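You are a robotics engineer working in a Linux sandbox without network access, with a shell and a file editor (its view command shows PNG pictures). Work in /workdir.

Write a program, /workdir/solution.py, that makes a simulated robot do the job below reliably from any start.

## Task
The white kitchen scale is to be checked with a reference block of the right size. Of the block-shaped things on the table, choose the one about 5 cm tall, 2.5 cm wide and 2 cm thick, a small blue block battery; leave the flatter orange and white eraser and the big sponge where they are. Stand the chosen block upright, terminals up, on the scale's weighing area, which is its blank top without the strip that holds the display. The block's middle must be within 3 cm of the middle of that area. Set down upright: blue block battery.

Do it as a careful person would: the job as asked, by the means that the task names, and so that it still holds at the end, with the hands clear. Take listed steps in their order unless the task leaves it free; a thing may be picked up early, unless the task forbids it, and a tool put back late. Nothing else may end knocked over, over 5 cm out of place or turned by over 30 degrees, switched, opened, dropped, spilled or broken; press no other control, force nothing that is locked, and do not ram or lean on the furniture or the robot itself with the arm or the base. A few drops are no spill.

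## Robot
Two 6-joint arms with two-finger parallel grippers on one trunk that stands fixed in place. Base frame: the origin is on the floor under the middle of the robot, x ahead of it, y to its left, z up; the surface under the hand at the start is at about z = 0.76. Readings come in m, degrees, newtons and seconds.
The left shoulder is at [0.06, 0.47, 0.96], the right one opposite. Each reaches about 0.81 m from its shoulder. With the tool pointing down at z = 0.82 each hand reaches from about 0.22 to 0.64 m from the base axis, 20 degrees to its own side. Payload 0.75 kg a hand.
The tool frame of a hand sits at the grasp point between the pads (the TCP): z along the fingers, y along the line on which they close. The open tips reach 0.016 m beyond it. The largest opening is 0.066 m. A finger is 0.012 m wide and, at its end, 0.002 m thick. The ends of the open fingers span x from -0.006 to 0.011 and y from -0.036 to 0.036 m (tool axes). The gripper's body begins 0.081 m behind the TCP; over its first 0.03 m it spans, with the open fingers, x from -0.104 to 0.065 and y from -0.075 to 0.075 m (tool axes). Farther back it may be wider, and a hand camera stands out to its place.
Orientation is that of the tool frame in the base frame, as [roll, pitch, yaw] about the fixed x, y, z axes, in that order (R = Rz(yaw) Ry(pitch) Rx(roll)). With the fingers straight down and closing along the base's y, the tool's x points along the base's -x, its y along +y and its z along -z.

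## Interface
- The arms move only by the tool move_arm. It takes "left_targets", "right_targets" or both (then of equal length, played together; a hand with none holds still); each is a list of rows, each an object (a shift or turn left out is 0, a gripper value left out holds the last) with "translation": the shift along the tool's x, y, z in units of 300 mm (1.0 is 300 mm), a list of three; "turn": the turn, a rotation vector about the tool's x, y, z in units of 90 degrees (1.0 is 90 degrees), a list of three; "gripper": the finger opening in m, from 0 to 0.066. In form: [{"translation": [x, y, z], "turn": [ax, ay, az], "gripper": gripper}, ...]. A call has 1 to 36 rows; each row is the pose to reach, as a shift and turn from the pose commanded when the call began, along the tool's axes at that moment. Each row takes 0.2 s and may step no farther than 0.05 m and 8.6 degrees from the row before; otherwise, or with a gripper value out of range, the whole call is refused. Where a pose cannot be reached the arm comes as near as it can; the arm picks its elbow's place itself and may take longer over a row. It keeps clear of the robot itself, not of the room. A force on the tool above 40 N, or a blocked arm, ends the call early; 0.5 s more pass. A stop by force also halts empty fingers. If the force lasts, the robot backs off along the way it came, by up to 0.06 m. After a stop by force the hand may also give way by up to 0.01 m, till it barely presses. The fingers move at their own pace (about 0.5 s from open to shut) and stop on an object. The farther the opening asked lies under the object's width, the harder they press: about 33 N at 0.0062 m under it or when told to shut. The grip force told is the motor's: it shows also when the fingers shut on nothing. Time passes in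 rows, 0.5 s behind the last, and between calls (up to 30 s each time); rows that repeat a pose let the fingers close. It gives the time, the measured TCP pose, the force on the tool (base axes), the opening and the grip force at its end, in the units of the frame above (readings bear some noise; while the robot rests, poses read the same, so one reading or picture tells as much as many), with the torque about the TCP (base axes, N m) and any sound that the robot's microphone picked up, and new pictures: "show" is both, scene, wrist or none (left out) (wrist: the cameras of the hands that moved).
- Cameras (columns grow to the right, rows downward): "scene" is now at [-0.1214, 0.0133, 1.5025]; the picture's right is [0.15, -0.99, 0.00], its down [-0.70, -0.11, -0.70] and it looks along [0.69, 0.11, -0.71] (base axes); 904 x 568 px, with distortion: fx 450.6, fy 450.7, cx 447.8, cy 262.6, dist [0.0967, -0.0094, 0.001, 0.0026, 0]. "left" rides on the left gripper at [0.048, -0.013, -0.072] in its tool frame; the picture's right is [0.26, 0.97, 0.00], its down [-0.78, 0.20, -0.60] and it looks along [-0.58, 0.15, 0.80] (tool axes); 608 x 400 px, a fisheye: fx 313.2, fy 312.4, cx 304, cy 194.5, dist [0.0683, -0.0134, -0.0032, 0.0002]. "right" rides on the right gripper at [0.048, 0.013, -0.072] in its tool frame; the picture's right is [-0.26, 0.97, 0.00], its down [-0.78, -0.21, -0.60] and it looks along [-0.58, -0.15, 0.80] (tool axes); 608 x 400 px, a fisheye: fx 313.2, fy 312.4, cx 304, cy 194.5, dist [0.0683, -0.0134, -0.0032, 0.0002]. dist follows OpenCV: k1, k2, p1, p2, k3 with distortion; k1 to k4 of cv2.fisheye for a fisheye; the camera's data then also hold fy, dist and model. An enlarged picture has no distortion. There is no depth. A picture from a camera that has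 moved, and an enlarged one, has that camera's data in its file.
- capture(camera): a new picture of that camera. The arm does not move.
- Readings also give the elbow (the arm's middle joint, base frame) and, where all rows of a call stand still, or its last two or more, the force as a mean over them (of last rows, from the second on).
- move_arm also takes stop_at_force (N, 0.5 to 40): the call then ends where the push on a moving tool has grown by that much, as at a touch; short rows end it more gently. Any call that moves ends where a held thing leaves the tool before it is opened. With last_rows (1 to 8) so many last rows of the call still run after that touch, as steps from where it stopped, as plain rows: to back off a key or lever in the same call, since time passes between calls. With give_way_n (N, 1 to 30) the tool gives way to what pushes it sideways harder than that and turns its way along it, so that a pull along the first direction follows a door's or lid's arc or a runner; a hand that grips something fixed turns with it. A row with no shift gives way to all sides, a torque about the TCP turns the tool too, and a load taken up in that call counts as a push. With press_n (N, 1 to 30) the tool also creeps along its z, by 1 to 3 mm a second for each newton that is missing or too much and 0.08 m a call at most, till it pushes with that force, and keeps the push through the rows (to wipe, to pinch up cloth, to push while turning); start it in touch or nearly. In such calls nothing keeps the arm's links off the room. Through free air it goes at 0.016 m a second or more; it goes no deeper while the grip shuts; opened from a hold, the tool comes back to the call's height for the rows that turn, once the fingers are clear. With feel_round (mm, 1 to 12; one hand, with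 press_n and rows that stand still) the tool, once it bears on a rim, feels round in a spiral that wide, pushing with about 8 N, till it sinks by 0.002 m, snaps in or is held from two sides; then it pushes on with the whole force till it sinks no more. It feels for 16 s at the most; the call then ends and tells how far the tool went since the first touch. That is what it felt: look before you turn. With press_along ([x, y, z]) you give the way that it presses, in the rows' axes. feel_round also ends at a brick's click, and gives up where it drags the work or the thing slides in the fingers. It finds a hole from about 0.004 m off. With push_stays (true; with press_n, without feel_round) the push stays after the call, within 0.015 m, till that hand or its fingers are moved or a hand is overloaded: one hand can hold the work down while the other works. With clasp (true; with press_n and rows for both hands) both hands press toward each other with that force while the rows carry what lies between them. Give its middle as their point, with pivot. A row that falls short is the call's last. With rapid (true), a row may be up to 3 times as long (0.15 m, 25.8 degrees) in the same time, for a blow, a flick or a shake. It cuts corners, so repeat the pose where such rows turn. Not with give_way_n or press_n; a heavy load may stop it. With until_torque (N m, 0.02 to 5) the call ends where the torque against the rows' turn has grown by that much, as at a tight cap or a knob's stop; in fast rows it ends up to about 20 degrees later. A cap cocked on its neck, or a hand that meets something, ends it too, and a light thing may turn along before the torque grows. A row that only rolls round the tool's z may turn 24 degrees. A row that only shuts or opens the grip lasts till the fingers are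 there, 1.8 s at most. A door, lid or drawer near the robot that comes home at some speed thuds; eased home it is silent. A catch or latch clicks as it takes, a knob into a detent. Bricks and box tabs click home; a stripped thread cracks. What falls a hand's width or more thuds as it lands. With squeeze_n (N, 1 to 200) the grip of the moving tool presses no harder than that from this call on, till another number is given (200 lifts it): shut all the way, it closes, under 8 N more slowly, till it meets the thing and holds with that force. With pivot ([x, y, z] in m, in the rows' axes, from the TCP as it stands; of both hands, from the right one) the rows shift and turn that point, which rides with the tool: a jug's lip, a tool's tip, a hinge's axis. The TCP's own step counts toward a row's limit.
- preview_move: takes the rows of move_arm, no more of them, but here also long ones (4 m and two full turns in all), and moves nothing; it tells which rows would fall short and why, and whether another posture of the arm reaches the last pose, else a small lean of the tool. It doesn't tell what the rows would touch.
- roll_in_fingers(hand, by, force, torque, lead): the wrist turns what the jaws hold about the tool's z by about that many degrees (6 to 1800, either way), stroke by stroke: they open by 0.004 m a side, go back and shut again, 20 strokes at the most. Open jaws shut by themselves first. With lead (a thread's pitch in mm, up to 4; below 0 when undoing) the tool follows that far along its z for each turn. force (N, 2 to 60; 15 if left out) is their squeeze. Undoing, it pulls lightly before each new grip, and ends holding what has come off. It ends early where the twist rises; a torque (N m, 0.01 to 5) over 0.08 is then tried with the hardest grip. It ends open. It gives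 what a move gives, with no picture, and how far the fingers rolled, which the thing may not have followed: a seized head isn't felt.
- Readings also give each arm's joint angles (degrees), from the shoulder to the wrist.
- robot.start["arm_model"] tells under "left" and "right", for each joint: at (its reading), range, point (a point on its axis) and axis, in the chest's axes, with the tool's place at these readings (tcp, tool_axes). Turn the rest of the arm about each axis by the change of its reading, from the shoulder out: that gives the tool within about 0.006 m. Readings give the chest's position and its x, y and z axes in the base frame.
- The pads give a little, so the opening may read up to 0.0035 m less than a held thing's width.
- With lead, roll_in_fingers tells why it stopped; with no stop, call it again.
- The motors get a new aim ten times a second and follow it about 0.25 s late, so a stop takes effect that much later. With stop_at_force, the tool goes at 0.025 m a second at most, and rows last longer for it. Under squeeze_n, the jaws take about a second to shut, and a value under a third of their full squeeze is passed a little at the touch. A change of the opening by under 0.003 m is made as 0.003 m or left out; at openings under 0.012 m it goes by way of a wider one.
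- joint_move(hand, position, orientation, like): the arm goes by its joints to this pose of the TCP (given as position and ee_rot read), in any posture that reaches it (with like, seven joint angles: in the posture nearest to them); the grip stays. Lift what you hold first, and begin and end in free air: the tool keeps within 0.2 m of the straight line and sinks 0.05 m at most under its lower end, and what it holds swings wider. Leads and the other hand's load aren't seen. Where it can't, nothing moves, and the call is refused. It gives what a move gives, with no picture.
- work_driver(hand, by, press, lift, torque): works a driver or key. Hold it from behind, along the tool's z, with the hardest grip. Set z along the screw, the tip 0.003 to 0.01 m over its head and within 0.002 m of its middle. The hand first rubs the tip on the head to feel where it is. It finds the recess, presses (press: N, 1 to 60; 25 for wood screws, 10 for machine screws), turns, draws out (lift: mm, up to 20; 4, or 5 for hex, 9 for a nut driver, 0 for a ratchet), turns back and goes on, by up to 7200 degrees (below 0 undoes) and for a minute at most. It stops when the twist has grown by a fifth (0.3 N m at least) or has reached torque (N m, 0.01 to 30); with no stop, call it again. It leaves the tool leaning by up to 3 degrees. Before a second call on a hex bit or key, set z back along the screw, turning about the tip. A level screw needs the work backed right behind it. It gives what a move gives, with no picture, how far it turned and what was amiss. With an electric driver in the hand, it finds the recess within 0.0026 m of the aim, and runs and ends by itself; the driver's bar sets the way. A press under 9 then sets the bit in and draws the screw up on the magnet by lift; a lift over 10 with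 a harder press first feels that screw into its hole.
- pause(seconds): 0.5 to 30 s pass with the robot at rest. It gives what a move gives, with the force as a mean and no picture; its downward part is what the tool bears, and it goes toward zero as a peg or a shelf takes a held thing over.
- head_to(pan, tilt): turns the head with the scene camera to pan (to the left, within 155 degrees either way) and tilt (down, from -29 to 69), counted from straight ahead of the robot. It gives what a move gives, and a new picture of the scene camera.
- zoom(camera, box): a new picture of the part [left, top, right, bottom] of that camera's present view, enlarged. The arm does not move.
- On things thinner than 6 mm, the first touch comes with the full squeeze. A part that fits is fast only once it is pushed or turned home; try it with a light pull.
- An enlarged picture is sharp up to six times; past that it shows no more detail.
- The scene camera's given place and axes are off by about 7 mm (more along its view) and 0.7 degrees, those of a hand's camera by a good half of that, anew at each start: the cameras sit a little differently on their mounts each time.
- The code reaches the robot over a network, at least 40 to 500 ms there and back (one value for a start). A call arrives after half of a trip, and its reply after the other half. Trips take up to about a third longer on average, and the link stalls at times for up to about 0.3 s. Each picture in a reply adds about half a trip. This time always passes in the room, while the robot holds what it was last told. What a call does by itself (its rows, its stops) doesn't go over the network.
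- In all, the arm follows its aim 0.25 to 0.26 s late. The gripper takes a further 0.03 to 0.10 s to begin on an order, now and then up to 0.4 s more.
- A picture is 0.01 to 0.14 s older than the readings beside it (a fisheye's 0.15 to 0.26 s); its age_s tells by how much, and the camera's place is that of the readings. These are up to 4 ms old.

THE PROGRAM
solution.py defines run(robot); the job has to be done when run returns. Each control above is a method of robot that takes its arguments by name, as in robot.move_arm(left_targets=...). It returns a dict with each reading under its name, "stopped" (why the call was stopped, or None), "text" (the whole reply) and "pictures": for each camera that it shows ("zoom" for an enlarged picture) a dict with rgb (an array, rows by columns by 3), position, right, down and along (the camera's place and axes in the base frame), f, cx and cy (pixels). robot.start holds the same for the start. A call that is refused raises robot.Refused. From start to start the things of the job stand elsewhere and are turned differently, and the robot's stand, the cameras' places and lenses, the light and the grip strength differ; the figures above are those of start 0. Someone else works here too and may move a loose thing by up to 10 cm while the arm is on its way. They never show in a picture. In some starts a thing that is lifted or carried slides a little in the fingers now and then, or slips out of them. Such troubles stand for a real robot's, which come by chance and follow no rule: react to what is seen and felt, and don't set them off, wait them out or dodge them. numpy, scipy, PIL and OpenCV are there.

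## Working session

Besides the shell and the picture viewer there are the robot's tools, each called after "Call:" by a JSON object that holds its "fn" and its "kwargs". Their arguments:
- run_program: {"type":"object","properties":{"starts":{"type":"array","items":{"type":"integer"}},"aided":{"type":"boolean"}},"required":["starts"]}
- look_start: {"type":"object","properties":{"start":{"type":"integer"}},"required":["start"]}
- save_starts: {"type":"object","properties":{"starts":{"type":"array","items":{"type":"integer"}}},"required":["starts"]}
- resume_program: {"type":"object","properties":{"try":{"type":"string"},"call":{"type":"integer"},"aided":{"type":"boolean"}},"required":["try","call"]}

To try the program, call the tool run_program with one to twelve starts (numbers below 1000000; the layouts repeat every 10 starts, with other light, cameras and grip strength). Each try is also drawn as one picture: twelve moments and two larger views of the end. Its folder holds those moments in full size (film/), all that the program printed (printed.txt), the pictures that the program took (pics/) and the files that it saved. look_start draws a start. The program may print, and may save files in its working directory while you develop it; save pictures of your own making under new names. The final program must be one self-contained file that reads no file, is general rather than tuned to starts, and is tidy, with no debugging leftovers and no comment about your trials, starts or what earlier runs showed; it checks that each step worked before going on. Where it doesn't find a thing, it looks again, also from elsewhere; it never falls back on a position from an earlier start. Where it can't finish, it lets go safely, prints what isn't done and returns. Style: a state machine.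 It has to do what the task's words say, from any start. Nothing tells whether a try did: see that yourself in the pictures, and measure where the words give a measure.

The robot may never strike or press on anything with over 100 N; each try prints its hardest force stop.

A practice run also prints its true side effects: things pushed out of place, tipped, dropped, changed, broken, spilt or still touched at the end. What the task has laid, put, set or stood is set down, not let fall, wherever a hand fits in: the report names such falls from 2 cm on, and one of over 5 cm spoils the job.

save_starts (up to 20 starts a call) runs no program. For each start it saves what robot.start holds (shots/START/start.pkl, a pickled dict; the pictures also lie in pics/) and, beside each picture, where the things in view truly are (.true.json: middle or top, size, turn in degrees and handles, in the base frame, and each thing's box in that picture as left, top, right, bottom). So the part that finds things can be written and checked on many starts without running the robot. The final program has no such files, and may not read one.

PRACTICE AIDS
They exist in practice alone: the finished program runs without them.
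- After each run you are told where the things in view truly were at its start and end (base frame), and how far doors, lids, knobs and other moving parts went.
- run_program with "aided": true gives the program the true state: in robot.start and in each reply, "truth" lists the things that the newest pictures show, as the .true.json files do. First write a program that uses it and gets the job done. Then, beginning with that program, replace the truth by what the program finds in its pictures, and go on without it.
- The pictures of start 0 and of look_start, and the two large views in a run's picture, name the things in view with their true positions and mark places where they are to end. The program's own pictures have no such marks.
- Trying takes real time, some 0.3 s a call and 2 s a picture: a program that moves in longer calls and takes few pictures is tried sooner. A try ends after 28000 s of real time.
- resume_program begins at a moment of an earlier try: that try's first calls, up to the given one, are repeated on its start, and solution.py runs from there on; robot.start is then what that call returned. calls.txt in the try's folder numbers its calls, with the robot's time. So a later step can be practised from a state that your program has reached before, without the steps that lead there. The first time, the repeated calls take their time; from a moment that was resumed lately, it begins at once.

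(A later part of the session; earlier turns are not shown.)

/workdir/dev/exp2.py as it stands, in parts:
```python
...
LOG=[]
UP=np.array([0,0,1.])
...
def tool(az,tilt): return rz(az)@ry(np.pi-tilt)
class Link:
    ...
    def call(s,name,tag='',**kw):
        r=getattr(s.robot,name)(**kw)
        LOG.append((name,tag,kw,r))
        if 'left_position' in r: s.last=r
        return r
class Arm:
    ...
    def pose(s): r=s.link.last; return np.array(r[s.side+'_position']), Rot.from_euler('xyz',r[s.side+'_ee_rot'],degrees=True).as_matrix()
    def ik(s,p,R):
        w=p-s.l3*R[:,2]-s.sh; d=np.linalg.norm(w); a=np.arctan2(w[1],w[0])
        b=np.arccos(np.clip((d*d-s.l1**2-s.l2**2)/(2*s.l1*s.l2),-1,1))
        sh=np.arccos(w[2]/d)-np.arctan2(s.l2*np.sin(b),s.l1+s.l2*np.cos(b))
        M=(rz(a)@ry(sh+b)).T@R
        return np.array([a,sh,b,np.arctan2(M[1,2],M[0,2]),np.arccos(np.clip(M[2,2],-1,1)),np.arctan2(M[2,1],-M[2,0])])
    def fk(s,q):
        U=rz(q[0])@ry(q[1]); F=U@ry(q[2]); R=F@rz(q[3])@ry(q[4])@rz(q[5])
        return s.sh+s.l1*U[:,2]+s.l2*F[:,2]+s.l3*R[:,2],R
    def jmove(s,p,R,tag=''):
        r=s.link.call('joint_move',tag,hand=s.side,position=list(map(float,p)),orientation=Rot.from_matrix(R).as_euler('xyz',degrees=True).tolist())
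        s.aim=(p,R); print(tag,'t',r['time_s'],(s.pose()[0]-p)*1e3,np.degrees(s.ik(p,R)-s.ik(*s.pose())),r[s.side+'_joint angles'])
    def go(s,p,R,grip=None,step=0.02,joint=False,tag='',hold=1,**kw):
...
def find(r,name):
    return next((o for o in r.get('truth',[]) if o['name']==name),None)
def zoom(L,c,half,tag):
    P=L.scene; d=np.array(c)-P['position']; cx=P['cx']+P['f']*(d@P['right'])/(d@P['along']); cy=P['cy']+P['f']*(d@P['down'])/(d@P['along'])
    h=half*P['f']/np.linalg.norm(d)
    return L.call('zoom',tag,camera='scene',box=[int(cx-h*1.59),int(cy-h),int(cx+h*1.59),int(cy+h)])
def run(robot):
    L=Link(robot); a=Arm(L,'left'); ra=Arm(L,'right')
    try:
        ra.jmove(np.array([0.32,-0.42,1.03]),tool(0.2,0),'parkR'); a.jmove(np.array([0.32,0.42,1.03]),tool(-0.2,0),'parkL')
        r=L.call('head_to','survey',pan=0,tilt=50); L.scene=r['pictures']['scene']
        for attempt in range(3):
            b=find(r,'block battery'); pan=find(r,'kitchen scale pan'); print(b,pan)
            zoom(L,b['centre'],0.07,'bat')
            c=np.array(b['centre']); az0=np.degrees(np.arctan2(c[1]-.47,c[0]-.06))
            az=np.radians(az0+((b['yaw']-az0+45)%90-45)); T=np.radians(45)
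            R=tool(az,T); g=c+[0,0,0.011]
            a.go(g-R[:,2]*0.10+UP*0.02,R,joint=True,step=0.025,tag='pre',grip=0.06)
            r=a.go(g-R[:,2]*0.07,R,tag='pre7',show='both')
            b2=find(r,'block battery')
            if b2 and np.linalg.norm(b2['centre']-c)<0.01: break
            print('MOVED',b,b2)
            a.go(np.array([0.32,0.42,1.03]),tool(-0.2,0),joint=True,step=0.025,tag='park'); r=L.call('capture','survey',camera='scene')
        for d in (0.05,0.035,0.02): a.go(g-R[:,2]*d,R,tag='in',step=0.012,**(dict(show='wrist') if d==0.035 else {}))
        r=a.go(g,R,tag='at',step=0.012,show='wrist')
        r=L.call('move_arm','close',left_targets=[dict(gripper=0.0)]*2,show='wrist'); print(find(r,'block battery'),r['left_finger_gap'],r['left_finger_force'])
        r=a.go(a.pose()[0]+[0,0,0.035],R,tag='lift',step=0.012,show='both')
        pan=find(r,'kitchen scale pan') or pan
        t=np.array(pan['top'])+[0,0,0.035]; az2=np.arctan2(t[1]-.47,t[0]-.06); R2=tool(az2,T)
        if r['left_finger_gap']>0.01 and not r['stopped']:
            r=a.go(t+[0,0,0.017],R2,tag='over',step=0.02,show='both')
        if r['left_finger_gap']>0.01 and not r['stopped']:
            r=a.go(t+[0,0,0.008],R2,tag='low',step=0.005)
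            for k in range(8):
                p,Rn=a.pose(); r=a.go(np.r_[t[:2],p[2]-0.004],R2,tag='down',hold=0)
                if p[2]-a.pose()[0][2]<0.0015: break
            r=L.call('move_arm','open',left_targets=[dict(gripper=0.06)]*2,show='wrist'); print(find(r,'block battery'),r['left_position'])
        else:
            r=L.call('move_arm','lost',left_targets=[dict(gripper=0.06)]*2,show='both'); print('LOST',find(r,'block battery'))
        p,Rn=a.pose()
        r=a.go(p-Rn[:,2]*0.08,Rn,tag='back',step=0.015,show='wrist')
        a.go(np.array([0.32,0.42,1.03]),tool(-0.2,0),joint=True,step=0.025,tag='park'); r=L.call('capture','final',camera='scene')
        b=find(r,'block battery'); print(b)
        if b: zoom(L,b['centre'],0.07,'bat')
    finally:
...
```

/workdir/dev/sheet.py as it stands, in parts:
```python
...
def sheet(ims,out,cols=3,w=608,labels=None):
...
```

Call:
{"fn": "run_program", "kwargs": {"starts": [0,5,7], "aided": true}}

```text
start 0: the program ran to its end; ended at 34 s after 21 calls; force stops 0; side effects: none; picture: runs/005_start0/film.png
truly, at the start (base frame, m): block battery middle [0.379, 0.098, 0.784], turned -36.0 degrees; kitchen scale pan top [0.438, -0.05, 0.778], turned -90.0 degrees; kitchen scale tare button middle [0.334, -0.105, 0.779], slid to -0.0 (shut 0.0, open 0.002); pencil eraser middle [0.37, 0.23, 0.766], turned -90.0 degrees; kitchen scale middle [0.42, -0.05, 0.769], turned -90.0 degrees; sponge middle [0.43, 0.35, 0.776]; teddy card middle [0.588, 0.261, 0.762], turned -92.0 degrees; battery card middle [0.589, 0.292, 0.762], turned -91.0 degrees; tomato card middle [0.622, 0.258, 0.762], turned -105.0 degrees; light bulb card middle [0.59, -0.165, 0.762], turned -57.0 degrees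; banana peel card middle [0.595, -0.025, 0.762], turned -59.0 degrees; cracked cup card middle [0.625, -0.095, 0.762], turned -89.0 degrees; bottle card middle [0.635, -0.235, 0.762], turned -119.0 degrees; apple core card middle [0.6, -0.3, 0.762], turned -82.0 degrees; cigarette end card middle [0.725, 0.23, 0.762], turned -121.0 degrees; toothbrush card middle [0.685, -0.155, 0.762], turned -99.0 degrees
truly, at the end (base frame, m): block battery middle [0.433, -0.072, 0.802], turned -58.0 degrees; kitchen scale pan top [0.438, -0.05, 0.778], turned -90.0 degrees; sponge middle [0.43, 0.35, 0.776]; pencil eraser middle [0.37, 0.23, 0.766], turned -90.0 degrees; kitchen scale tare button middle [0.334, -0.105, 0.779], slid to -0.0 (shut 0.0, open 0.002); apple core card middle [0.6, -0.3, 0.762], turned -82.0 degrees; battery card middle [0.589, 0.292, 0.762], turned -91.0 degrees; teddy card middle [0.588, 0.261, 0.762], turned -92.0 degrees; fish bone card middle [0.671, -0.427, 0.763], turned -83.0 degrees; tomato card middle [0.622, 0.258, 0.762], turned -105.0 degrees; plaster card middle [0.671, -0.476, 0.763], turned -89.0 degrees; bottle card middle [0.635, -0.235, 0.762], turned -119.0 degrees
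truly, parts that move: kitchen scale tare button slides from 0 (shut) to 2 (open) mm: -0 at the start, -0 to -0 on the way, -0 at the end
8, 0.784] [ 62. -44. -95.] -36.0 0
pre7   t 10.8 err [ 0.64  0.21 -3.1 ] e [ 0.15 -0.3  -0.56 -0.48  0.09  0.68] mv [  2.   9.  -3.  24.   2. -24.] gap 0.06 [0.379, 0.098, 0.784] [ 39. -29. -57.] -36.0 0
in     t 12.3 err [-2.    2.82 -5.56] e [-0.25 -0.07 -1.05 -1.63  0.    1.48] mv [ 1.  3. -3.  4. -0. -3.] gap 0.06 [0.379, 0.098, 0.784] [ 31. -24. -41.] -36.0 0
in     t 13.6 err [-0.58  1.65 -3.65] e [ 0.12 -0.12 -0.78  0.06  0.3  -0.  ] mv [ 0.  3. -3.  1.  1. -1.] gap 0.06 [0.379, 0.098, 0.784] [ 21. -16. -32.] -36.0 0
in     t 15.0 err [-3.76  0.39 -6.14] e [ 0.42 -0.31 -0.63  1.08 -0.32 -0.76] mv [ 1.  2. -2.  2. -0. -2.] gap 0.06 [0.379, 0.098, 0.784] [ 15.  -9. -19.] -36.0 0
at     t 16.2 err [-1.9  1.3 -4.1] e [ 0.34 -0.14 -0.83  0.46  0.12 -0.29] mv [ 1.  3. -3.  3.  0. -2.] gap 0.06 [0.379, 0.098, 0.784] [ 2. -1. -7.] -36.0 0
{'name': 'block battery', 'centre': [0.367, 0.083, 0.785], 'size': [0.026, 0.018, 0.048], 'yaw': -42.0, 'tilt': 2, 'foot_top_z': [0.76, 0.809]} 0.0165 32.9
lift   t 19.1 err [-5.5  4.8 -5.9] e [ 0.18 -2.06 -0.18 -0.3  -0.18  0.3 ] mv [  0.  -6.   0. -13.  -3.  14.] gap 0.0165 [0.362, 0.087, 0.814] [-11. -17.  -6.] -43.0 2
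over   t 22.0 err [ -2.1   3.  -11.2] e [ 0.16 -0.56 -0.61 -0.88 -0.13  0.63] mv [   1.   20.  -42. -118.    6.  133.] gap 0.0165 [0.43, -0.066, 0.818] [ -6. -19.  -1.] -59.0 4
low    t 23.3 err [ 0.4  0.3 -5.8] e [ 0.02 -0.37 -0.53  1.25 -0.21 -1.15] mv [ 0.  0.  0. -0. -2.  0.] gap 0.0165 [0.432, -0.069, 0.815] [ -6. -19.  -0.] -59.0 5
down   t 24.2 err [-1.7  3.3 -7.7] e [-0.14 -0.09  0.19 -0.69 -0.41  0.98] mv [-0.  0.  0.  2. -1. -2.] gap 0.0165 [0.43, -0.066, 0.803] [ -6. -19.  -0.] -59.0 4
down   t 25.1 err [ 0.  -2.   3.8] e [-0.04  0.59 -0.89 -0.41  0.3   0.58] mv [ 0.  1. -1. -1. -1.  1.] gap 0.0165 [0.431, -0.071, 0.803] [ -7. -19.  -0.] -59.0 5
{'name': 'block battery', 'centre': [0.433, -0.072, 0.802], 'size': [0.026, 0.018, 0.048], 'yaw': -58.0, 'tilt': 0, 'foot_top_z': [0.778, 0.826]} [0.4376, -0.0522, 0.798]
back   t 28.4 err [-0.06  3.14 -9.07] e [-0.1  -2.86  0.57  0.63 -0.61 -0.71] mv [  0. -15.  17.   1.  -2.  -1.] gap 0.0597 [0.433, -0.072, 0.802] [ 29. -69. -43.] -58.0 0
park   t 33.2 err [-4.8 -1.2 -0.9] e [ 0.23 -1.33 -0.05 -0.1   0.48  0.28] mv [ 43. -51.  17.  -3.  78.   4.] gap 0.0597 [0.433, -0.072, 0.802] [ 118. -491. -227.] -58.0 0
{'name': 'block battery', 'centre': [0.433, -0.072, 0.802], 'size': [0.026, 0.018, 0.048], 'yaw': -58.0, 'tilt': 0, 'foot_top_z': [0.778, 0.826]}

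start 5: the program ran to its end; ended at 34 s after 20 calls; force stops 0; side effects: none; picture: runs/005_start5/film.png
truly, at the start (base frame, m): block battery middle [0.421, 0.17, 0.784], turned -112.0 degrees; kitchen scale pan top [0.438, -0.15, 0.778], turned -90.0 degrees; kitchen scale tare button middle [0.334, -0.205, 0.779], slid to -0.0 (shut 0.0, open 0.002); pencil eraser middle [0.37, 0.13, 0.766], turned -90.0 degrees; kitchen scale middle [0.42, -0.15, 0.769], turned -90.0 degrees; sponge middle [0.43, 0.25, 0.776]; banana peel card middle [0.595, -0.125, 0.762], turned -59.0 degrees; teddy card middle [0.588, 0.161, 0.762], turned -92.0 degrees; battery card middle [0.589, 0.192, 0.762], turned -91.0 degrees; light bulb card middle [0.59, -0.265, 0.762], turned -57.0 degrees; tomato card middle [0.622, 0.158, 0.762], turned -105.0 degrees; cracked cup card middle [0.625, -0.195, 0.762], turned -89.0 degrees
truly, at the end (base frame, m): block battery middle [0.439, -0.145, 0.802], turned -141.0 degrees; kitchen scale pan top [0.438, -0.15, 0.778], turned -90.0 degrees; kitchen scale tare button middle [0.334, -0.205, 0.779], slid to -0.0 (shut 0.0, open 0.002); sponge middle [0.44, 0.253, 0.776]; kitchen scale middle [0.42, -0.15, 0.769], turned -90.0 degrees; apple core card middle [0.6, -0.4, 0.762], turned -82.0 degrees; pencil eraser middle [0.37, 0.13, 0.766], turned -90.0 degrees; light bulb card middle [0.59, -0.265, 0.762], turned -57.0 degrees; bottle card middle [0.635, -0.335, 0.762], turned -119.0 degrees; battery card middle [0.589, 0.192, 0.762], turned -91.0 degrees
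truly, parts that move: kitchen scale tare button slides from 0 (shut) to 2 (open) mm: -0 at the start, -0 to -0 on the way, -0 at the end
.0}
pre    t 8.8 err [-6.34  1.01 -3.31] e [ 0.56  0.49  0.34  3.32 -0.84 -2.93] mv [ -42.   20.   22.   90.  -62. -114.] gap 0.0601 [0.421, 0.17, 0.784] [ 72. -27. -98.] -112.0 0
pre7   t 10.3 err [-1.11  2.36 -1.7 ] e [-0.03  0.33 -1.08 -0.32  0.57  0.18] mv [  3.  10.  -3.  23.   0. -23.] gap 0.0601 [0.421, 0.17, 0.784] [ 47. -21. -59.] -112.0 0
in     t 11.7 err [-0.42  3.06 -2.16] e [-0.09  0.2  -1.02 -0.18  0.41  0.01] mv [ 1.  4. -3.  4.  0. -4.] gap 0.0601 [0.421, 0.17, 0.784] [ 33. -16. -44.] -112.0 0
in     t 12.9 err [-3.55  1.13 -4.05] e [ 0.22  0.11 -0.99  0.31 -0.26 -0.42] mv [ 1.  3. -2.  3. -0. -2.] gap 0.0601 [0.421, 0.17, 0.784] [ 26. -10. -32.] -112.0 0
in     t 14.2 err [-1.39 -0.4  -1.74] e [ 0.42  0.07 -0.59  1.16  0.35 -1.33] mv [ 1.  3. -3.  3.  0. -2.] gap 0.0601 [0.421, 0.17, 0.784] [ 15.  -5. -23.] -112.0 0
at     t 15.4 err [-2.6 -4.1 -0.7] e [ 0.52  0.23 -0.33  0.74 -0.04 -0.78] mv [ 1.  4. -3.  4. -0. -3.] gap 0.0598 [0.421, 0.17, 0.784] [  3.   4. -10.] -112.0 0
{'name': 'block battery', 'centre': [0.421, 0.177, 0.784], 'size': [0.026, 0.018, 0.048], 'yaw': -102.0, 'tilt': 0, 'foot_top_z': [0.76, 0.809]} 0.0258 25.6
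lift   t 18.2 err [-5.   2.9 -6.5] e [-0.06 -2.36  0.28  0.89 -0.19 -0.61] mv [ -0.  -6.   0. -14.  -2.  15.] gap 0.0258 [0.416, 0.179, 0.813] [  1.   9. -10.] -102.0 1
over   t 22.6 err [ -2.4   2.9 -17.4] e [-0.2  -1.22 -0.11  0.05 -0.27  0.22] mv [ -11.   41.  -82. -109.   19.  130.] gap 0.0258 [0.436, -0.139, 0.806] [ 0.  8. -7.] -140.0 2
low    t 24.0 err [ -1.3   2.7 -10.4] e [-0.13 -2.71  0.46  0.27 -0.75 -0.24] mv [-0. -1.  1.  1. -2. -0.] gap 0.0258 [0.437, -0.14, 0.803] [ 0.  7. -8.] -140.0 1
down   t 24.9 err [ 0.7 -2.6  3.2] e [-0.14  0.14  0.02 -0.02 -0.46 -0.28] mv [ 0.  1. -0. -0. -1.  0.] gap 0.0258 [0.44, -0.145, 0.802] [ 1.  8. -8.] -141.0 1
{'name': 'block battery', 'centre': [0.44, -0.145, 0.802], 'size': [0.026, 0.018, 0.048], 'yaw': -141.0, 'tilt': 0, 'foot_top_z': [0.778, 0.826]} [0.4375, -0.1516, 0.802]
back   t 28.2 err [ -4.46   2.46 -13.57] e [ 0.07 -2.89  0.18  0.06 -0.7   0.06] mv [  0. -20.  28.  -0.  -8.   0.] gap 0.0598 [0.439, -0.145, 0.802] [ 35. -44. -43.] -141.0 0
park   t 33.8 err [-5.1  2.6 -0.2] e [ 0.19 -1.32  0.07  0.1   0.05 -0.15] mv [ 48. -64.  44.   1.  63.  -0.] gap 0.0598 [0.439, -0.145, 0.802] [ 124. -568. -228.] -141.0 0
{'name': 'block battery', 'centre': [0.439, -0.145, 0.802], 'size': [0.026, 0.018, 0.048], 'yaw': -141.0, 'tilt': 0, 'foot_top_z': [0.778, 0.826]}

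start 7: the program ran to its end; ended at 48 s after 22 calls; force stops 0; side effects: none; picture: runs/005_start7/film.png
truly, at the start (base frame, m): block battery middle [0.506, 0.204, 0.784], turned -19.0 degrees; kitchen scale pan top [0.438, -0.1, 0.778], turned -90.0 degrees; sponge middle [0.43, 0.3, 0.776]; kitchen scale tare button middle [0.334, -0.155, 0.779], slid to -0.0 (shut 0.0, open 0.002); pencil eraser middle [0.37, 0.18, 0.766], turned -90.0 degrees; kitchen scale middle [0.42, -0.1, 0.769], turned -90.0 degrees; battery card middle [0.589, 0.242, 0.762], turned -91.0 degrees; teddy card middle [0.588, 0.211, 0.762], turned -92.0 degrees; tomato card middle [0.622, 0.208, 0.762], turned -105.0 degrees; banana peel card middle [0.595, -0.075, 0.762], turned -59.0 degrees; cigarette end card middle [0.725, 0.18, 0.762], turned -121.0 degrees; light bulb card middle [0.59, -0.215, 0.762], turned -57.0 degrees; cracked cup card middle [0.625, -0.145, 0.762], turned -89.0 degrees; green recycling bin middle [0.775, 0.247, 0.785], turned -139.0 degrees; bottle card middle [0.635, -0.285, 0.762], turned -119.0 degrees; red hazardous waste bin middle [0.823, 0.279, 0.785], turned -152.0 degrees
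truly, at the end (base frame, m): block battery middle [0.445, -0.128, 0.802], turned -52.0 degrees; kitchen scale pan top [0.438, -0.1, 0.778], turned -90.0 degrees; sponge middle [0.43, 0.3, 0.776]; pencil eraser middle [0.37, 0.18, 0.766], turned -90.0 degrees; kitchen scale tare button middle [0.334, -0.155, 0.779], slid to -0.0 (shut 0.0, open 0.002); apple core card middle [0.6, -0.35, 0.762], turned -82.0 degrees; kitchen scale middle [0.42, -0.1, 0.769], turned -90.0 degrees; battery card middle [0.589, 0.242, 0.762], turned -91.0 degrees; light bulb card middle [0.59, -0.215, 0.762], turned -57.0 degrees; bottle card middle [0.635, -0.285, 0.762], turned -119.0 degrees; teddy card middle [0.588, 0.211, 0.762], turned -92.0 degrees; fish bone card middle [0.671, -0.477, 0.763], turned -83.0 degrees
truly, parts that move: kitchen scale tare button slides from 0 (shut) to 2 (open) mm: -0 at the start, -0 to -0 on the way, -0 at the end
84] [ 47. -17. -57.] -19.0 0
in     t 14.9 err [-0.07  0.99 -3.46] e [ 0.02 -0.15 -0.59 -0.16  0.41 -0.12] mv [ 1.  3. -3.  7.  0. -6.] gap 0.0601 [0.506, 0.204, 0.784] [ 34. -13. -43.] -19.0 0
in     t 16.6 err [ 0.2   1.34 -4.05] e [ 0.01 -0.26 -0.54 -0.02  0.4  -0.04] mv [ 0.  2. -2.  2.  0. -2.] gap 0.0601 [0.506, 0.204, 0.784] [ 23.  -9. -32.] -19.0 0
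in     t 18.4 err [-3.23  0.3  -5.44] e [ 0.19 -0.13 -0.84 -0.04 -0.35  0.14] mv [ 0.  2. -2.  2. -0. -2.] gap 0.0601 [0.506, 0.204, 0.784] [ 17.  -5. -20.] -19.0 0
at     t 20.1 err [-1.4  1.1 -4.1] e [ 0.07 -0.11 -0.82 -0.95  0.42  0.99] mv [ 1.  3. -4.  2.  0. -1.] gap 0.0601 [0.506, 0.204, 0.784] [ 1. -1. -7.] -19.0 0
{'name': 'block battery', 'centre': [0.508, 0.194, 0.784], 'size': [0.026, 0.018, 0.048], 'yaw': -15.0, 'tilt': 0, 'foot_top_z': [0.76, 0.809]} 0.0165 32.9
lift   t 24.3 err [-6.7  1.8 -8.2] e [ 0.18 -2.39 -0.   -0.17 -0.02  0.39] mv [  0.  -5.   0. -16.  -3.  16.] gap 0.0165 [0.502, 0.194, 0.813] [  3. -14.  -5.] -16.0 2
over   t 29.3 err [ -3.7   2.9 -11.4] e [-0.04 -0.37 -0.84 -0.44 -0.18  0.61] mv [ -22.   24.  -50. -111.   12.  123.] gap 0.0165 [0.438, -0.122, 0.83] [  4. -25.  11.] -52.0 4
low    t 31.4 err [ 0.   1.7 -9.5] e [ 0.11 -0.57 -0.57  0.2  -0.45 -0.12] mv [ 0.  0. -0.  0. -2.  0.] gap 0.0165 [0.442, -0.124, 0.823] [  4. -26.  11.] -52.0 5
down   t 32.7 err [-0.6  0.9 -7.3] e [ 0.01 -0.38 -0.55  0.54 -0.44 -0.91] mv [ 0.  1.  0. -0. -1. -1.] gap 0.0165 [0.442, -0.124, 0.812] [  5. -25.  12.] -51.0 6
down   t 34.0 err [ 0.6  0.5 -4.8] e [-0.24 -0.21 -0.64  0.93 -0.04 -0.71] mv [-0.  1. -0.  1. -1. -0.] gap 0.0165 [0.442, -0.125, 0.804] [  3. -25.  13.] -52.0 6
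down   t 35.2 err [ 2.1 -1.7  3.9] e [-0.18  0.42 -0.48  0.02 -0.04  0.01] mv [-0.  1. -0.  0. -0. -0.] gap 0.0165 [0.444, -0.127, 0.804] [  4. -25.  13.] -52.0 7
{'name': 'block battery', 'centre': [0.445, -0.128, 0.802], 'size': [0.026, 0.018, 0.048], 'yaw': -52.0, 'tilt': 0, 'foot_top_z': [0.778, 0.826]} [0.438, -0.1011, 0.7841]
back   t 40.2 err [ -1.6    4.91 -13.07] e [-0.12 -2.92  0.06 -0.86 -0.34  0.97] mv [  0. -17.  21.   0.  -4.  -0.] gap 0.0597 [0.445, -0.128, 0.802] [ 40. -79. -25.] -52.0 0
park   t 45.9 err [-5.  -0.7 -1.2] e [ 0.05 -1.42 -0.03 -0.    0.34 -0.1 ] mv [ 46. -58.  29.  -2.  73.   2.] gap 0.0597 [0.445, -0.128, 0.802] [ 130. -547. -227.] -52.0 0
{'name': 'block battery', 'centre': [0.445, -0.128, 0.802], 'size': [0.026, 0.018, 0.048], 'yaw': -52.0, 'tilt': 0, 'foot_top_z': [0.778, 0.826]}
```

```bash
cd /workdir; python3 - <<'EOF'
import pickle,sys,numpy as np
sys.path.insert(0,'dev'); from sheet import sheet
ims=[];lab=[]
for s in (0,5,7):
    L=pickle.load(open(f'runs/005_start{s}/log.pkl','rb'))
    for n,t,kw,r in L:
        P=r.get('pictures',{})
        if t in('lift','over') and 'left' in P: ims.append(P['left']['rgb']); lab.append(f'{s} {t}')
        if t=='over' and 'scene' in P:
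            c=P['scene']; d=np.array(r['left_position'])-c['position']; x=int(c['cx']+c['f']*(d@c['right'])/(d@c['along'])); y=int(c['cy']+c['f']*(d@c['down'])/(d@c['along']))
            ims.append(c['rgb'][y-70:y+60,x-110:x+90].copy()); lab.append('scene')
sheet(ims,'dev/a.png',3,500,lab)
EOF
```

```text
(no output)
```

View /workdir/dev/a.png

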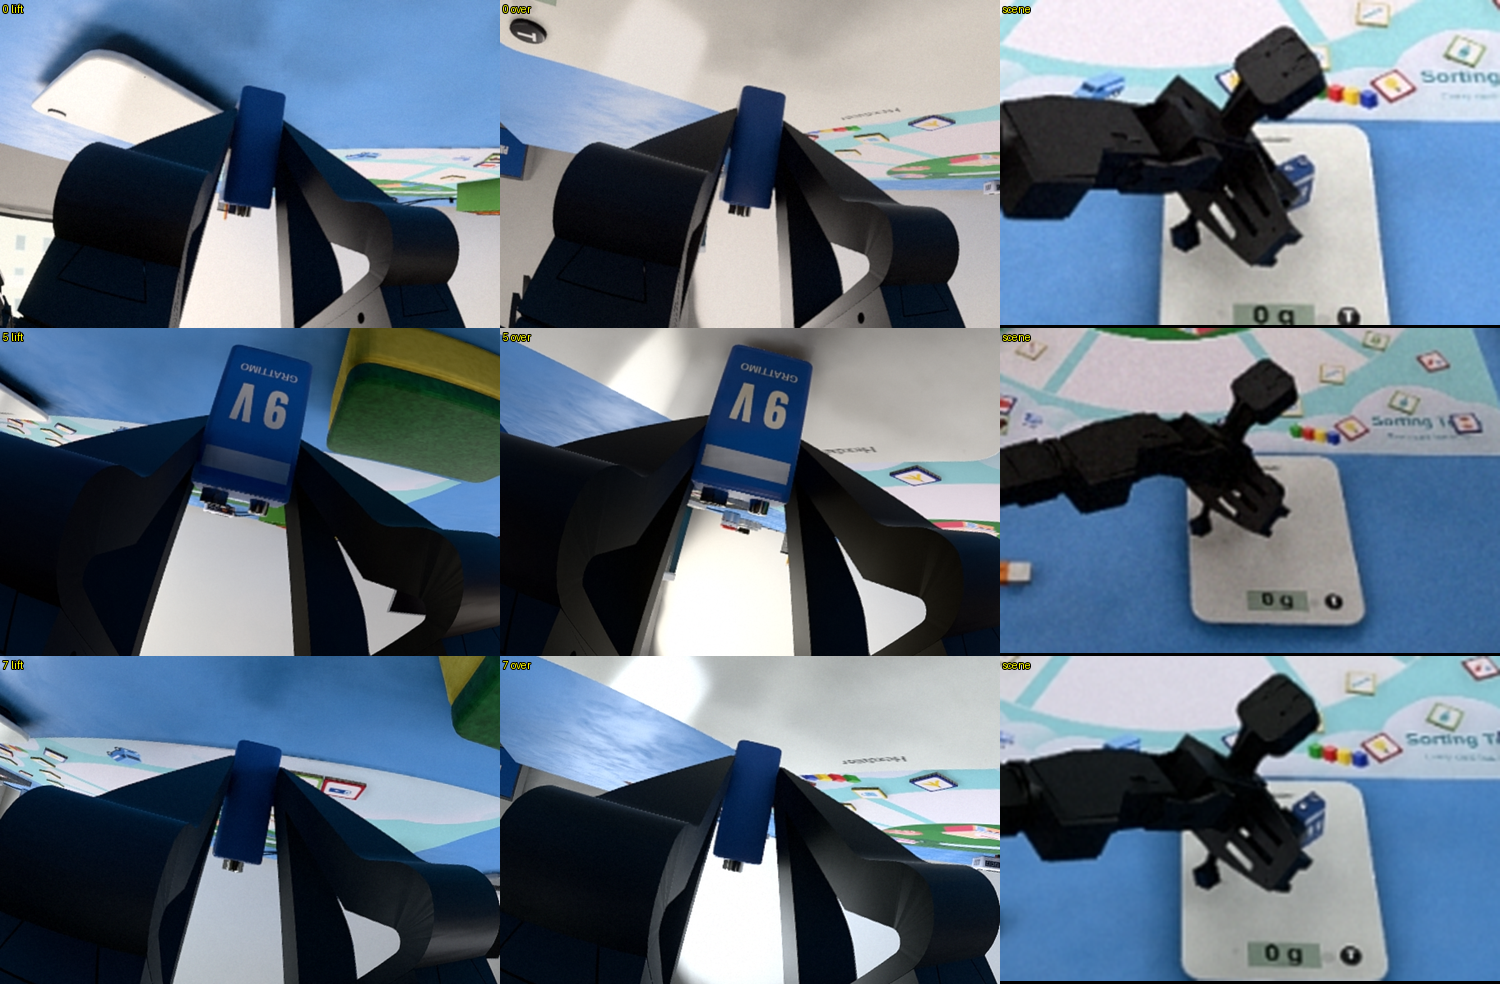

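```bash
cd /workdir; python3 - <<'EOF'
s=open('dev/exp2.py').read()
head=s[:s.index("def run(robot):")]
head=head.replace("LOG=[]\n","LOG=[]\nimport builtins\nOUT=open('out.txt','w')\ndef print(*a): builtins.print(*a,file=OUT,flush=True)\n")
open('dev/head.py','w').write(head)
open('dev/exp3.py','w').write(head+'''
def run(robot):
    L=Link(robot); a=Arm(L,'left'); ra=Arm(L,'right'); rng=np.random.default_rng(1)
    try:
        ra.jmove(np.array([0.32,-0.42,1.03]),tool(0.2,0),'parkR'); a.jmove(np.array([0.32,0.42,1.03]),tool(-0.2,0),'parkL')
        r=L.call('head_to','survey',pan=0,tilt=50); L.scene=r['pictures']['scene']
        for attempt in range(3):
            b=find(r,'block battery'); pan=find(r,'kitchen scale pan'); print(b,pan)
            zoom(L,b['centre'],0.07,'bat')
            c=np.array(b['centre']); az0=np.degrees(np.arctan2(c[1]-.47,c[0]-.06))
            az=np.radians(az0+((b['yaw']-az0+45)%90-45)); T=np.radians(30)
            R=tool(az,T); g=c+[0,0,0.008]
            a.go(g-R[:,2]*0.10+UP*0.02,R,joint=True,step=0.025,tag='pre',grip=0.066)
            r=a.go(g-R[:,2]*0.07,R,tag='pre7',show='wrist')
            b2=find(r,'block battery')
            if b2 and np.linalg.norm(b2['centre']-c)<0.01: break
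            print('MOVED',b,b2)
            a.go(np.array([0.32,0.42,1.03]),tool(-0.2,0),joint=True,step=0.025,tag='park'); r=L.call('capture','survey',camera='scene')
        r=a.go(g,R,tag='at',step=0.012,show='wrist')
        r=L.call('move_arm','close',left_targets=[dict(gripper=0.0)]*2,show='wrist')
        r=a.go(a.pose()[0]+[0,0,0.08],R,tag='lift',step=0.012,show='wrist')
        n=0
        while n<36 and r['left_finger_gap']>0.01:
            p=np.array([rng.uniform(.33,.52),rng.uniform(-.15,.25),rng.uniform(.87,.93)])
            Rn=tool(np.arctan2(p[1]-.47,p[0]-.06)+rng.uniform(-.7,.7),rng.uniform(0,.9)); q=a.ik(p,Rn)
            if q[2]<.4 or q[4]<.3 or abs(q[3])>1.9 or q[1]>1.35: continue
            r=a.go(p,Rn,joint=True,step=0.03,tag='rnd',**(dict(show='wrist') if n%9==8 else {})); n+=1
            if n%3==0: r=a.go(p+rng.uniform(-.02,.02,3),Rn,tag='rnd')
    finally:
        pickle.dump(LOG,open('log.pkl','wb'))
''')
EOF
cp dev/exp3.py solution.py
```

```text
(no output)
```

Call:
{"fn": "run_program", "kwargs": {"starts": [0,7,1,3], "aided": true}}

```text
start 0: the program ran to its end; ended at 125 s after 57 calls; force stops 0; side effects: block battery is still touched; picture: runs/006_start0/film.png
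truly, at the start (base frame, m): block battery middle [0.379, 0.098, 0.784], turned -36.0 degrees; kitchen scale pan top [0.438, -0.05, 0.778], turned -90.0 degrees; kitchen scale tare button middle [0.334, -0.105, 0.779], slid to -0.0 (shut 0.0, open 0.002); pencil eraser middle [0.37, 0.23, 0.766], turned -90.0 degrees; kitchen scale middle [0.42, -0.05, 0.769], turned -90.0 degrees; sponge middle [0.43, 0.35, 0.776]; teddy card middle [0.588, 0.261, 0.762], turned -92.0 degrees; battery card middle [0.589, 0.292, 0.762], turned -91.0 degrees; tomato card middle [0.622, 0.258, 0.762], turned -105.0 degrees; light bulb card middle [0.59, -0.165, 0.762], turned -57.0 degrees; banana peel card middle [0.595, -0.025, 0.762], turned -59.0 degrees; cracked cup card middle [0.625, -0.095, 0.762], turned -89.0 degrees; bottle card middle [0.635, -0.235, 0.762], turned -119.0 degrees; apple core card middle [0.6, -0.3, 0.762], turned -82.0 degrees; cigarette end card middle [0.725, 0.23, 0.762], turned -121.0 degrees; toothbrush card middle [0.685, -0.155, 0.762], turned -99.0 degrees
truly, at the end (base frame, m): block battery middle [0.52, 0.201, 0.893], turned -21.0 degrees; kitchen scale pan top [0.438, -0.05, 0.778], turned -90.0 degrees; teddy card middle [0.588, 0.261, 0.762], turned -92.0 degrees; battery card middle [0.589, 0.292, 0.762], turned -91.0 degrees; tomato card middle [0.622, 0.258, 0.762], turned -105.0 degrees; pencil eraser middle [0.37, 0.23, 0.766], turned -90.0 degrees; sponge middle [0.43, 0.35, 0.776]; cigarette end card middle [0.725, 0.23, 0.762], turned -121.0 degrees; banana peel card middle [0.595, -0.025, 0.762], turned -59.0 degrees; green recycling bin middle [0.775, 0.297, 0.785], turned -139.0 degrees; kitchen scale middle [0.42, -0.05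, 0.769], turned -90.0 degrees; cracked cup card middle [0.625, -0.095, 0.762], turned -89.0 degrees; printed play mat middle [0.8, 0.05, 0.76], its own corners [[0.55, 0.45, 0.761], [0.55, -0.35, 0.762], [1.05, -0.35, 0.76], [1.05, 0.45, 0.76]], 100% lying open; red hazardous waste bin middle [0.823, 0.329, 0.785], turned -152.0 degrees; kitchen scale tare button middle [0.334, -0.105, 0.779], slid to -0.0 (shut 0.0, open 0.002); light bulb card middle [0.59, -0.165, 0.762], turned -57.0 degrees
truly, parts that move: kitchen scale tare button slides from 0 (shut) to 2 (open) mm: -0 at the start, -0 to -0 on the way, -0 at the end

start 7: the program ran to its end; ended at 147 s after 57 calls; force stops 0; side effects: block battery is still touched; picture: runs/006_start7/film.png
truly, at the start (base frame, m): block battery middle [0.506, 0.204, 0.784], turned -19.0 degrees; kitchen scale pan top [0.438, -0.1, 0.778], turned -90.0 degrees; sponge middle [0.43, 0.3, 0.776]; kitchen scale tare button middle [0.334, -0.155, 0.779], slid to -0.0 (shut 0.0, open 0.002); pencil eraser middle [0.37, 0.18, 0.766], turned -90.0 degrees; kitchen scale middle [0.42, -0.1, 0.769], turned -90.0 degrees; battery card middle [0.589, 0.242, 0.762], turned -91.0 degrees; teddy card middle [0.588, 0.211, 0.762], turned -92.0 degrees; tomato card middle [0.622, 0.208, 0.762], turned -105.0 degrees; banana peel card middle [0.595, -0.075, 0.762], turned -59.0 degrees; cigarette end card middle [0.725, 0.18, 0.762], turned -121.0 degrees; light bulb card middle [0.59, -0.215, 0.762], turned -57.0 degrees; cracked cup card middle [0.625, -0.145, 0.762], turned -89.0 degrees; green recycling bin middle [0.775, 0.247, 0.785], turned -139.0 degrees; bottle card middle [0.635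, -0.285, 0.762], turned -119.0 degrees; red hazardous waste bin middle [0.823, 0.279, 0.785], turned -152.0 degrees
truly, at the end (base frame, m): block battery middle [0.523, 0.202, 0.892], turned -14.0 degrees; kitchen scale pan top [0.438, -0.1, 0.778], turned -90.0 degrees; teddy card middle [0.588, 0.211, 0.762], turned -92.0 degrees; battery card middle [0.589, 0.242, 0.762], turned -91.0 degrees; tomato card middle [0.622, 0.208, 0.762], turned -105.0 degrees; sponge middle [0.43, 0.3, 0.776]; pencil eraser middle [0.37, 0.18, 0.766], turned -90.0 degrees; cigarette end card middle [0.725, 0.18, 0.762], turned -121.0 degrees; green recycling bin middle [0.775, 0.247, 0.785], turned -139.0 degrees; banana peel card middle [0.595, -0.075, 0.762], turned -59.0 degrees; red hazardous waste bin middle [0.823, 0.279, 0.785], turned -152.0 degrees; kitchen scale middle [0.42, -0.1, 0.769], turned -90.0 degrees; kitchen scale tare button middle [0.334, -0.155, 0.779], slid to -0.0 (shut 0.0, open 0.002); printed play mat middle [0.8, 0.0, 0.76], its own corners [[0.55, 0.4, 0.761], [0.55, -0.4, 0.762], [1.05, -0.4, 0.76], [1.05, 0.4, 0.76]], 100% lying open; yellow other-waste bin middle [0.873, 0.305, 0.785], turned -158.0 degrees; cracked cup card middle [0.625, -0.145, 0.762], turned -89.0 degrees
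truly, parts that move: kitchen scale tare button slides from 0 (shut) to 2 (open) mm: -0 at the start, -0 to -0 on the way, -0 at the end

start 1: the program ran to its end; ended at 123 s after 57 calls; force stops 0; side effects: block battery is still touched; picture: runs/006_start1/film.png
truly, at the start (base frame, m): block battery middle [0.42, 0.166, 0.784], turned 85.0 degrees; kitchen scale pan top [0.438, -0.05, 0.778], turned -90.0 degrees; sponge middle [0.43, 0.35, 0.776]; pencil eraser middle [0.37, 0.23, 0.766], turned -90.0 degrees; teddy card middle [0.588, 0.261, 0.762], turned -92.0 degrees; battery card middle [0.589, 0.292, 0.762], turned -91.0 degrees; tomato card middle [0.622, 0.258, 0.762], turned -105.0 degrees; kitchen scale tare button middle [0.334, -0.105, 0.779], slid to -0.0 (shut 0.0, open 0.002); kitchen scale middle [0.42, -0.05, 0.769], turned -90.0 degrees; cigarette end card middle [0.725, 0.23, 0.762], turned -121.0 degrees; green recycling bin middle [0.775, 0.297, 0.785], turned -139.0 degrees; banana peel card middle [0.595, -0.025, 0.762], turned -59.0 degrees; red hazardous waste bin middle [0.823, 0.329, 0.785], turned -152.0 degrees
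truly, at the end (base frame, m): block battery middle [0.53, 0.204, 0.874], turned 73.0 degrees; kitchen scale pan top [0.438, -0.05, 0.778], turned -90.0 degrees; teddy card middle [0.588, 0.261, 0.762], turned -92.0 degrees; battery card middle [0.589, 0.292, 0.762], turned -91.0 degrees; tomato card middle [0.622, 0.258, 0.762], turned -105.0 degrees; pencil eraser middle [0.37, 0.23, 0.766], turned -90.0 degrees; sponge middle [0.43, 0.35, 0.776]; cigarette end card middle [0.725, 0.23, 0.762], turned -121.0 degrees; banana peel card middle [0.595, -0.025, 0.762], turned -59.0 degrees; green recycling bin middle [0.775, 0.297, 0.785], turned -139.0 degrees; kitchen scale middle [0.42, -0.05, 0.769], turned -90.0 degrees; printed play mat middle [0.8, 0.05, 0.76], its own corners [[0.55, 0.45, 0.761], [0.55, -0.35, 0.762], [1.05, -0.35, 0.76], [1.05, 0.45, 0.76]], 100% lying open; cracked cup card middle [0.625, -0.095, 0.762], turned -89.0 degrees; red hazardous waste bin middle [0.823, 0.329, 0.785], turned -152.0 degrees; kitchen scale tare button middle [0.334, -0.105, 0.779], slid to -0.0 (shut 0.0, open 0.002); yellow other-waste bin middle [0.873, 0.355, 0.785], turned -158.0 degrees
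truly, parts that move: kitchen scale tare button slides from 0 (shut) to 2 (open) mm: -0 at the start, -0 to -0 on the way, -0 at the end

start 3: the program ran to its end; ended at 121 s after 57 calls; force stops 0; side effects: block battery is still touched; picture: runs/006_start3/film.png
truly, at the start (base frame, m): block battery middle [0.37, 0.125, 0.784], turned 49.0 degrees; kitchen scale pan top [0.438, -0.05, 0.778], turned -90.0 degrees; kitchen scale tare button middle [0.334, -0.105, 0.779], slid to -0.0 (shut 0.0, open 0.002); kitchen scale middle [0.42, -0.05, 0.769], turned -90.0 degrees; pencil eraser middle [0.37, 0.23, 0.766], turned -90.0 degrees; sponge middle [0.43, 0.35, 0.776]; banana peel card middle [0.595, -0.025, 0.762], turned -59.0 degrees; light bulb card middle [0.59, -0.165, 0.762], turned -57.0 degrees; cracked cup card middle [0.625, -0.095, 0.762], turned -89.0 degrees; teddy card middle [0.588, 0.261, 0.762], turned -92.0 degrees; battery card middle [0.589, 0.292, 0.762], turned -91.0 degrees; bottle card middle [0.635, -0.235, 0.762], turned -119.0 degrees; apple core card middle [0.6, -0.3, 0.762], turned -82.0 degrees; tomato card middle [0.622, 0.258, 0.762], turned -105.0 degrees; toothbrush card middle [0.685, -0.155, 0.762], turned -99.0 degrees
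truly, at the end (base frame, m): block battery middle [0.522, 0.206, 0.891], turned 71.0 degrees; kitchen scale pan top [0.438, -0.05, 0.778], turned -90.0 degrees; teddy card middle [0.588, 0.261, 0.762], turned -92.0 degrees; battery card middle [0.589, 0.292, 0.762], turned -91.0 degrees; tomato card middle [0.622, 0.258, 0.762], turned -105.0 degrees; pencil eraser middle [0.37, 0.23, 0.766], turned -90.0 degrees; sponge middle [0.43, 0.35, 0.776]; cigarette end card middle [0.725, 0.23, 0.762], turned -121.0 degrees; banana peel card middle [0.595, -0.025, 0.762], turned -59.0 degrees; green recycling bin middle [0.775, 0.297, 0.785], turned -139.0 degrees; kitchen scale middle [0.42, -0.05, 0.769], turned -90.0 degrees; cracked cup card middle [0.625, -0.095, 0.762], turned -89.0 degrees; red hazardous waste bin middle [0.823, 0.329, 0.785], turned -152.0 degrees; printed play mat middle [0.8, 0.05, 0.76], its own corners [[0.55, 0.45, 0.761], [0.55, -0.35, 0.762], [1.05, -0.35, 0.76], [1.05, 0.45, 0.76]], 100% lying open; kitchen scale tare button middle [0.334, -0.105, 0.779], slid to -0.0 (shut 0.0, open 0.002); yellow other-waste bin middle [0.873, 0.355, 0.785], turned -158.0 degrees
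truly, parts that move: kitchen scale tare button slides from 0 (shut) to 2 (open) mm: -0 at the start, -0 to -0 on the way, -0 at the end
```

```bash
cd /workdir; cat > dev/an3.py <<'EOF'
import pickle,sys,numpy as np
sys.path.insert(0,'dev'); from kin import *
from scipy.optimize import least_squares
np.set_printoptions(precision=1,suppress=True,linewidth=200)
for s in (0,7,1,3):
    L=pickle.load(open(f'runs/006_start{s}/log.pkl','rb')); K=Kin(L[0][3],'left')
    D=[];qp=None
    for n,t,kw,r in L:
        if 'left_position' not in r: continue
        q=np.array(r['left_joint angles'])[K.i]
        if t in('rnd','lift'):
            b=[o for o in r['truth'] if o['name']=='block battery'][0]
            p,R=pose(r,'left'); _,_,J=K.fk(q,True)
            # gravity moments: point masses at elbow, wrist, hand
            w=p-0.2*R[:,2]; el=np.array(r['left_elbow']); hand=p-0.11*R[:,2]
            A=J[3:].T; O=[np.array([.06,.47,.96])]*2+[el,w,w,w]; g=np.array([0,0,-9.81])
            M=[(0.8,el,2),(0.6,w,3),(0.8,hand,6)]
            tau=np.array([sum(m*A[j]@np.cross(c-O[j],g) for m,c,k in M if j<k) for j in range(6)])
            D.append((p,R,J,np.array(b['centre']),b['yaw'],b['tilt'],tau,np.sign(q-qp),q,b['foot_top_z']))
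        qp=q
    def res(x,mode):
        out=[]
        for p,R,J,c,yaw,tilt,tau,sg,q,_ in D:
            dq=x[3:9].copy()
            if mode>=1: dq=dq+x[9:15]*tau
            if mode>=2: dq=dq+x[15:21]*np.tanh(tau/0.05)
            if mode>=3: dq=dq+x[21:27]*sg
            e=J@np.radians(dq); Rt=Rot.from_rotvec(e[3:]).as_matrix()@R
            out+=list((p+e[:3]+Rt@x[:3]*1e-3+(x[27:30]*1e-3 if mode>=4 else 0)-c)*1e3)
            Rb=Rt@Rot.from_rotvec(x[30:33],degrees=True).as_matrix()@D[0][1].T@Rot.from_euler('z',D[0][4],degrees=True).as_matrix()
            out+=[(np.degrees(np.arctan2(Rb[1,0],Rb[0,0]))-yaw+180)%360-180 if tilt<15 else 0, np.degrees(np.arccos(Rb[2,2]))-tilt]
        return np.r_[out,x*0.05]
    print('start',s,len(D),'raw sd',np.std([d[3]-d[0] for d in D],0)*1e3)
    for mode in range(5):
        f=least_squares(res,np.zeros(33),args=(mode,)); r=f.fun[:-33].reshape(-1,5)
        print(' mode',mode,'rms',np.sqrt((r**2).mean(0)),'off',f.x[:3],'dq',f.x[3:9],*(['c',f.x[9:15]] if mode>0 else []),*(['b',f.x[15:21]] if mode>1 else []),*(['dir',f.x[21:27]] if mode>2 else []),*([f.x[27:30]] if mode>3 else []))
EOF
python3 dev/an3.py
```

```text
start 0 49 raw sd [2.8 3.9 2.7]/workdir/dev/an3.py:31: RuntimeWarning: invalid value encountered in arccos
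  out+=[(np.degrees(np.arctan2(Rb[1,0],Rb[0,0]))-yaw+180)%360-180 if tilt<15 else 0, np.degrees(np.arccos(Rb[2,2]))-tilt]
Traceback (most recent call last):
  File "/workdir/dev/an3.py", line 35, in <module>
    f=least_squares(res,np.zeros(33),args=(mode,)); r=f.fun[:-33].reshape(-1,5)
ValueError: Residuals are not finite in the initial point.
```

```bash
cd /workdir; sed -i 's/np.arccos(Rb\[2,2\])/np.arccos(min(1,Rb[2,2]))/' dev/an3.py; python3 dev/an3.py
```

```text
start 0 49 raw sd [2.8 3.9 2.7]
 mode 0 rms [0.9 0.8 0.9 0.4 0.4] off [ 1.4 -0.   1.5] dq [ 1.6  0.1  0.6 -3.4 -2.   2.4]
 mode 1 rms [0.8 0.8 0.8 0.4 0.4] off [ 1.9 -0.1  2.2] dq [ 1.6 -0.5  1.5 -3.3 -2.   2.9] c [ 0.   0.1 -0.2 -0.3 -0.3 -0.6]
 mode 2 rms [0.8 0.8 0.8 0.4 0.4] off [ 2.1 -0.1  2.4] dq [ 1.6 -0.3  0.8 -3.3 -2.   3.9] c [-0.   0.1 -0.2  0.1 -0.  -0.4] b [ 0.  -0.3  0.8 -0.1 -0.1 -8.6]
 mode 3 rms [0.8 0.8 0.8 0.4 0.4] off [2.2 0.  2.5] dq [ 1.6 -0.3  0.8 -3.3 -2.   2.8] c [-0.   0.1 -0.3  0.2  0.1 -0.4] b [-0.  -0.3  0.8 -0.1 -0.1 -8.8] dir [-0.   0.   0.  -0.1  0.   0.1]
 mode 4 rms [0.5 0.4 0.7 0.4 0.3] off [2.3 0.5 0.9] dq [ 1.2 -0.1  0.5 -3.7 -1.9 -3. ] c [-0.   0.  -0.2 -0.5 -0.2 -0.5] b [ 0.  -0.1  0.5 -0.1  0.2 -9.1] dir [ 0.   0.   0.  -0.  -0.   0.1] [-3.9 -3.7 -1.7]
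start 7 49 raw sd [2.5 3.  3. ]
 mode 0 rms [0.7 1.8 1.3 0.2 0.4] off [ 2.5 -0.8  7.6] dq [ 0.8 -1.   1.1  0.8 -2.9 -7.2]
 mode 1 rms [0.6 1.8 1.2 0.3 0.4] off [ 2.2 -0.8  7.1] dq [ 0.7 -0.9 -0.   1.  -2.8 -4.3] c [ 0.  -0.   0.3 -0.7 -1.9  0.1]
 mode 2 rms [0.7 1.7 1.3 0.3 0.4] off [ 2.9 -0.8  7.2] dq [ 0.7 -0.5  0.1  1.1 -2.8 -5.2] c [-0.  -0.   0.3  1.1 -1.9  0.1] b [-0.  -0.5  0.1 -0.4  0.   1.3]
 mode 3 rms [0.8 1.6 1.2 0.3 0.5] off [ 2.5 -0.8  6.7] dq [ 0.7 -0.4  0.1  1.  -2.7 -6. ] c [-0.  -0.   0.2  1.4 -1.4  0.1] b [-0.  -0.4  0.1 -0.4 -0.1  2.6] dir [0.1 0.1 0.  0.1 0.1 0.2]
 mode 4 rms [0.4 0.4 0.8 0.2 0.4] off [ 1.6 -0.3  7.8] dq [-0.3  0.3 -0.4  0.6 -2.9 -6.1] c [-0.  -0.  -0.  -0.9 -0.5  0. ] b [-0.   0.3 -0.4  0.1  0.1  1. ] dir [-0.   0.  -0.  -0.  -0.   0.1] [-14.7   0.1  -1.4]
start 1 49 raw sd [2.  4.5 5.2]
 mode 0 rms [1.2 0.9 4.6 0.6 4.6] off [ 9.   3.6 11.3] dq [ 1.3  0.3 -0.5 -3.7 -0.  25.4]
 mode 1 rms [1.2 0.8 4.4 0.5 4.6] off [10.7  1.7  6.4] dq [ 1.4  2.   1.3 -4.1  0.8 10.9] c [-0.  -0.  -0.8 -2.8 -0.   0.3]
 mode 2 rms [1.2 0.9 4.4 0.5 4.6] off [11.6  1.5  6.3] dq [ 1.4  1.   0.7 -4.1  0.8  9.1] c [ 0.  -0.  -0.9 -1.  -0.2  0.2] b [ 0.   1.   0.7 -0.5  0.1  5.3]
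 mode 3 rms [1.4 1.1 4.  0.6 4.6] off [12.   1.9  6.8] dq [ 1.6  1.1  0.8 -4.3  0.9  7.1] c [-0.  -0.1 -1.   0.3  0.4  0.1] b [ 0.   1.1  0.8 -0.6  0.1  2.3] dir [-0.   0.2  0.2 -0.1  0.1 -0.2]
 mode 4 rms [1.2 1.  3.9 0.6 4.6] off [11.8 -1.4  5.9] dq [  1.6   1.4   0.3  -4.5   0.9 -10.7] c [ 0.  -0.2 -0.4  1.6 -0.4  0.2] b [-0.   1.4  0.3 -0.7  0.5  2.9] dir [ 0.   0.2  0.2  0.   0.1 -0.2] [ 4.6 -5.2  5. ]
start 3 49 raw sd [1.3 2.8 1.7]
 mode 0 rms [0.7 0.5 0.6 0.3 0.4] off [5.3 0.7 4.5] dq [ 1.  -0.2  0.3 -2.  -0.9  8.1]
 mode 1 rms [0.6 0.5 0.6 0.3 0.3] off [5.4 0.6 3.8] dq [ 1.  -0.1  0.6 -2.  -0.8  6.6] c [-0.   0.  -0.1 -0.3 -0.3 -0.2]
 mode 2 rms [0.6 0.5 0.6 0.3 0.3] off [5.3 0.7 4. ] dq [ 1.  -0.1  0.3 -2.  -0.8  7.4] c [ 0.   0.  -0.1 -0.4 -0.1 -0.2] b [ 0.  -0.1  0.3  0.  -0.1 -3. ]
 mode 3 rms [0.6 0.5 0.5 0.3 0.3] off [5.5 0.7 4.1] dq [ 1.  -0.1  0.3 -2.  -0.8  6.7] c [-0.   0.  -0.1 -0.3  0.1 -0.1] b [ 0.  -0.1  0.3 -0.  -0.1 -2.6] dir [-0.   0.   0.  -0.1  0.   0. ]
 mode 4 rms [0.5 0.3 0.5 0.3 0.3] off [5.1 0.9 4. ] dq [ 0.7  0.3  0.  -2.3 -0.9  4.9] c [-0.  -0.   0.  -0.3  0.2 -0.1] b [ 0.   0.3  0.   0.1  0.  -2.7] dir [-0.  0.  0. -0. -0.  0.] [-2.3 -2.2  2.3]
```

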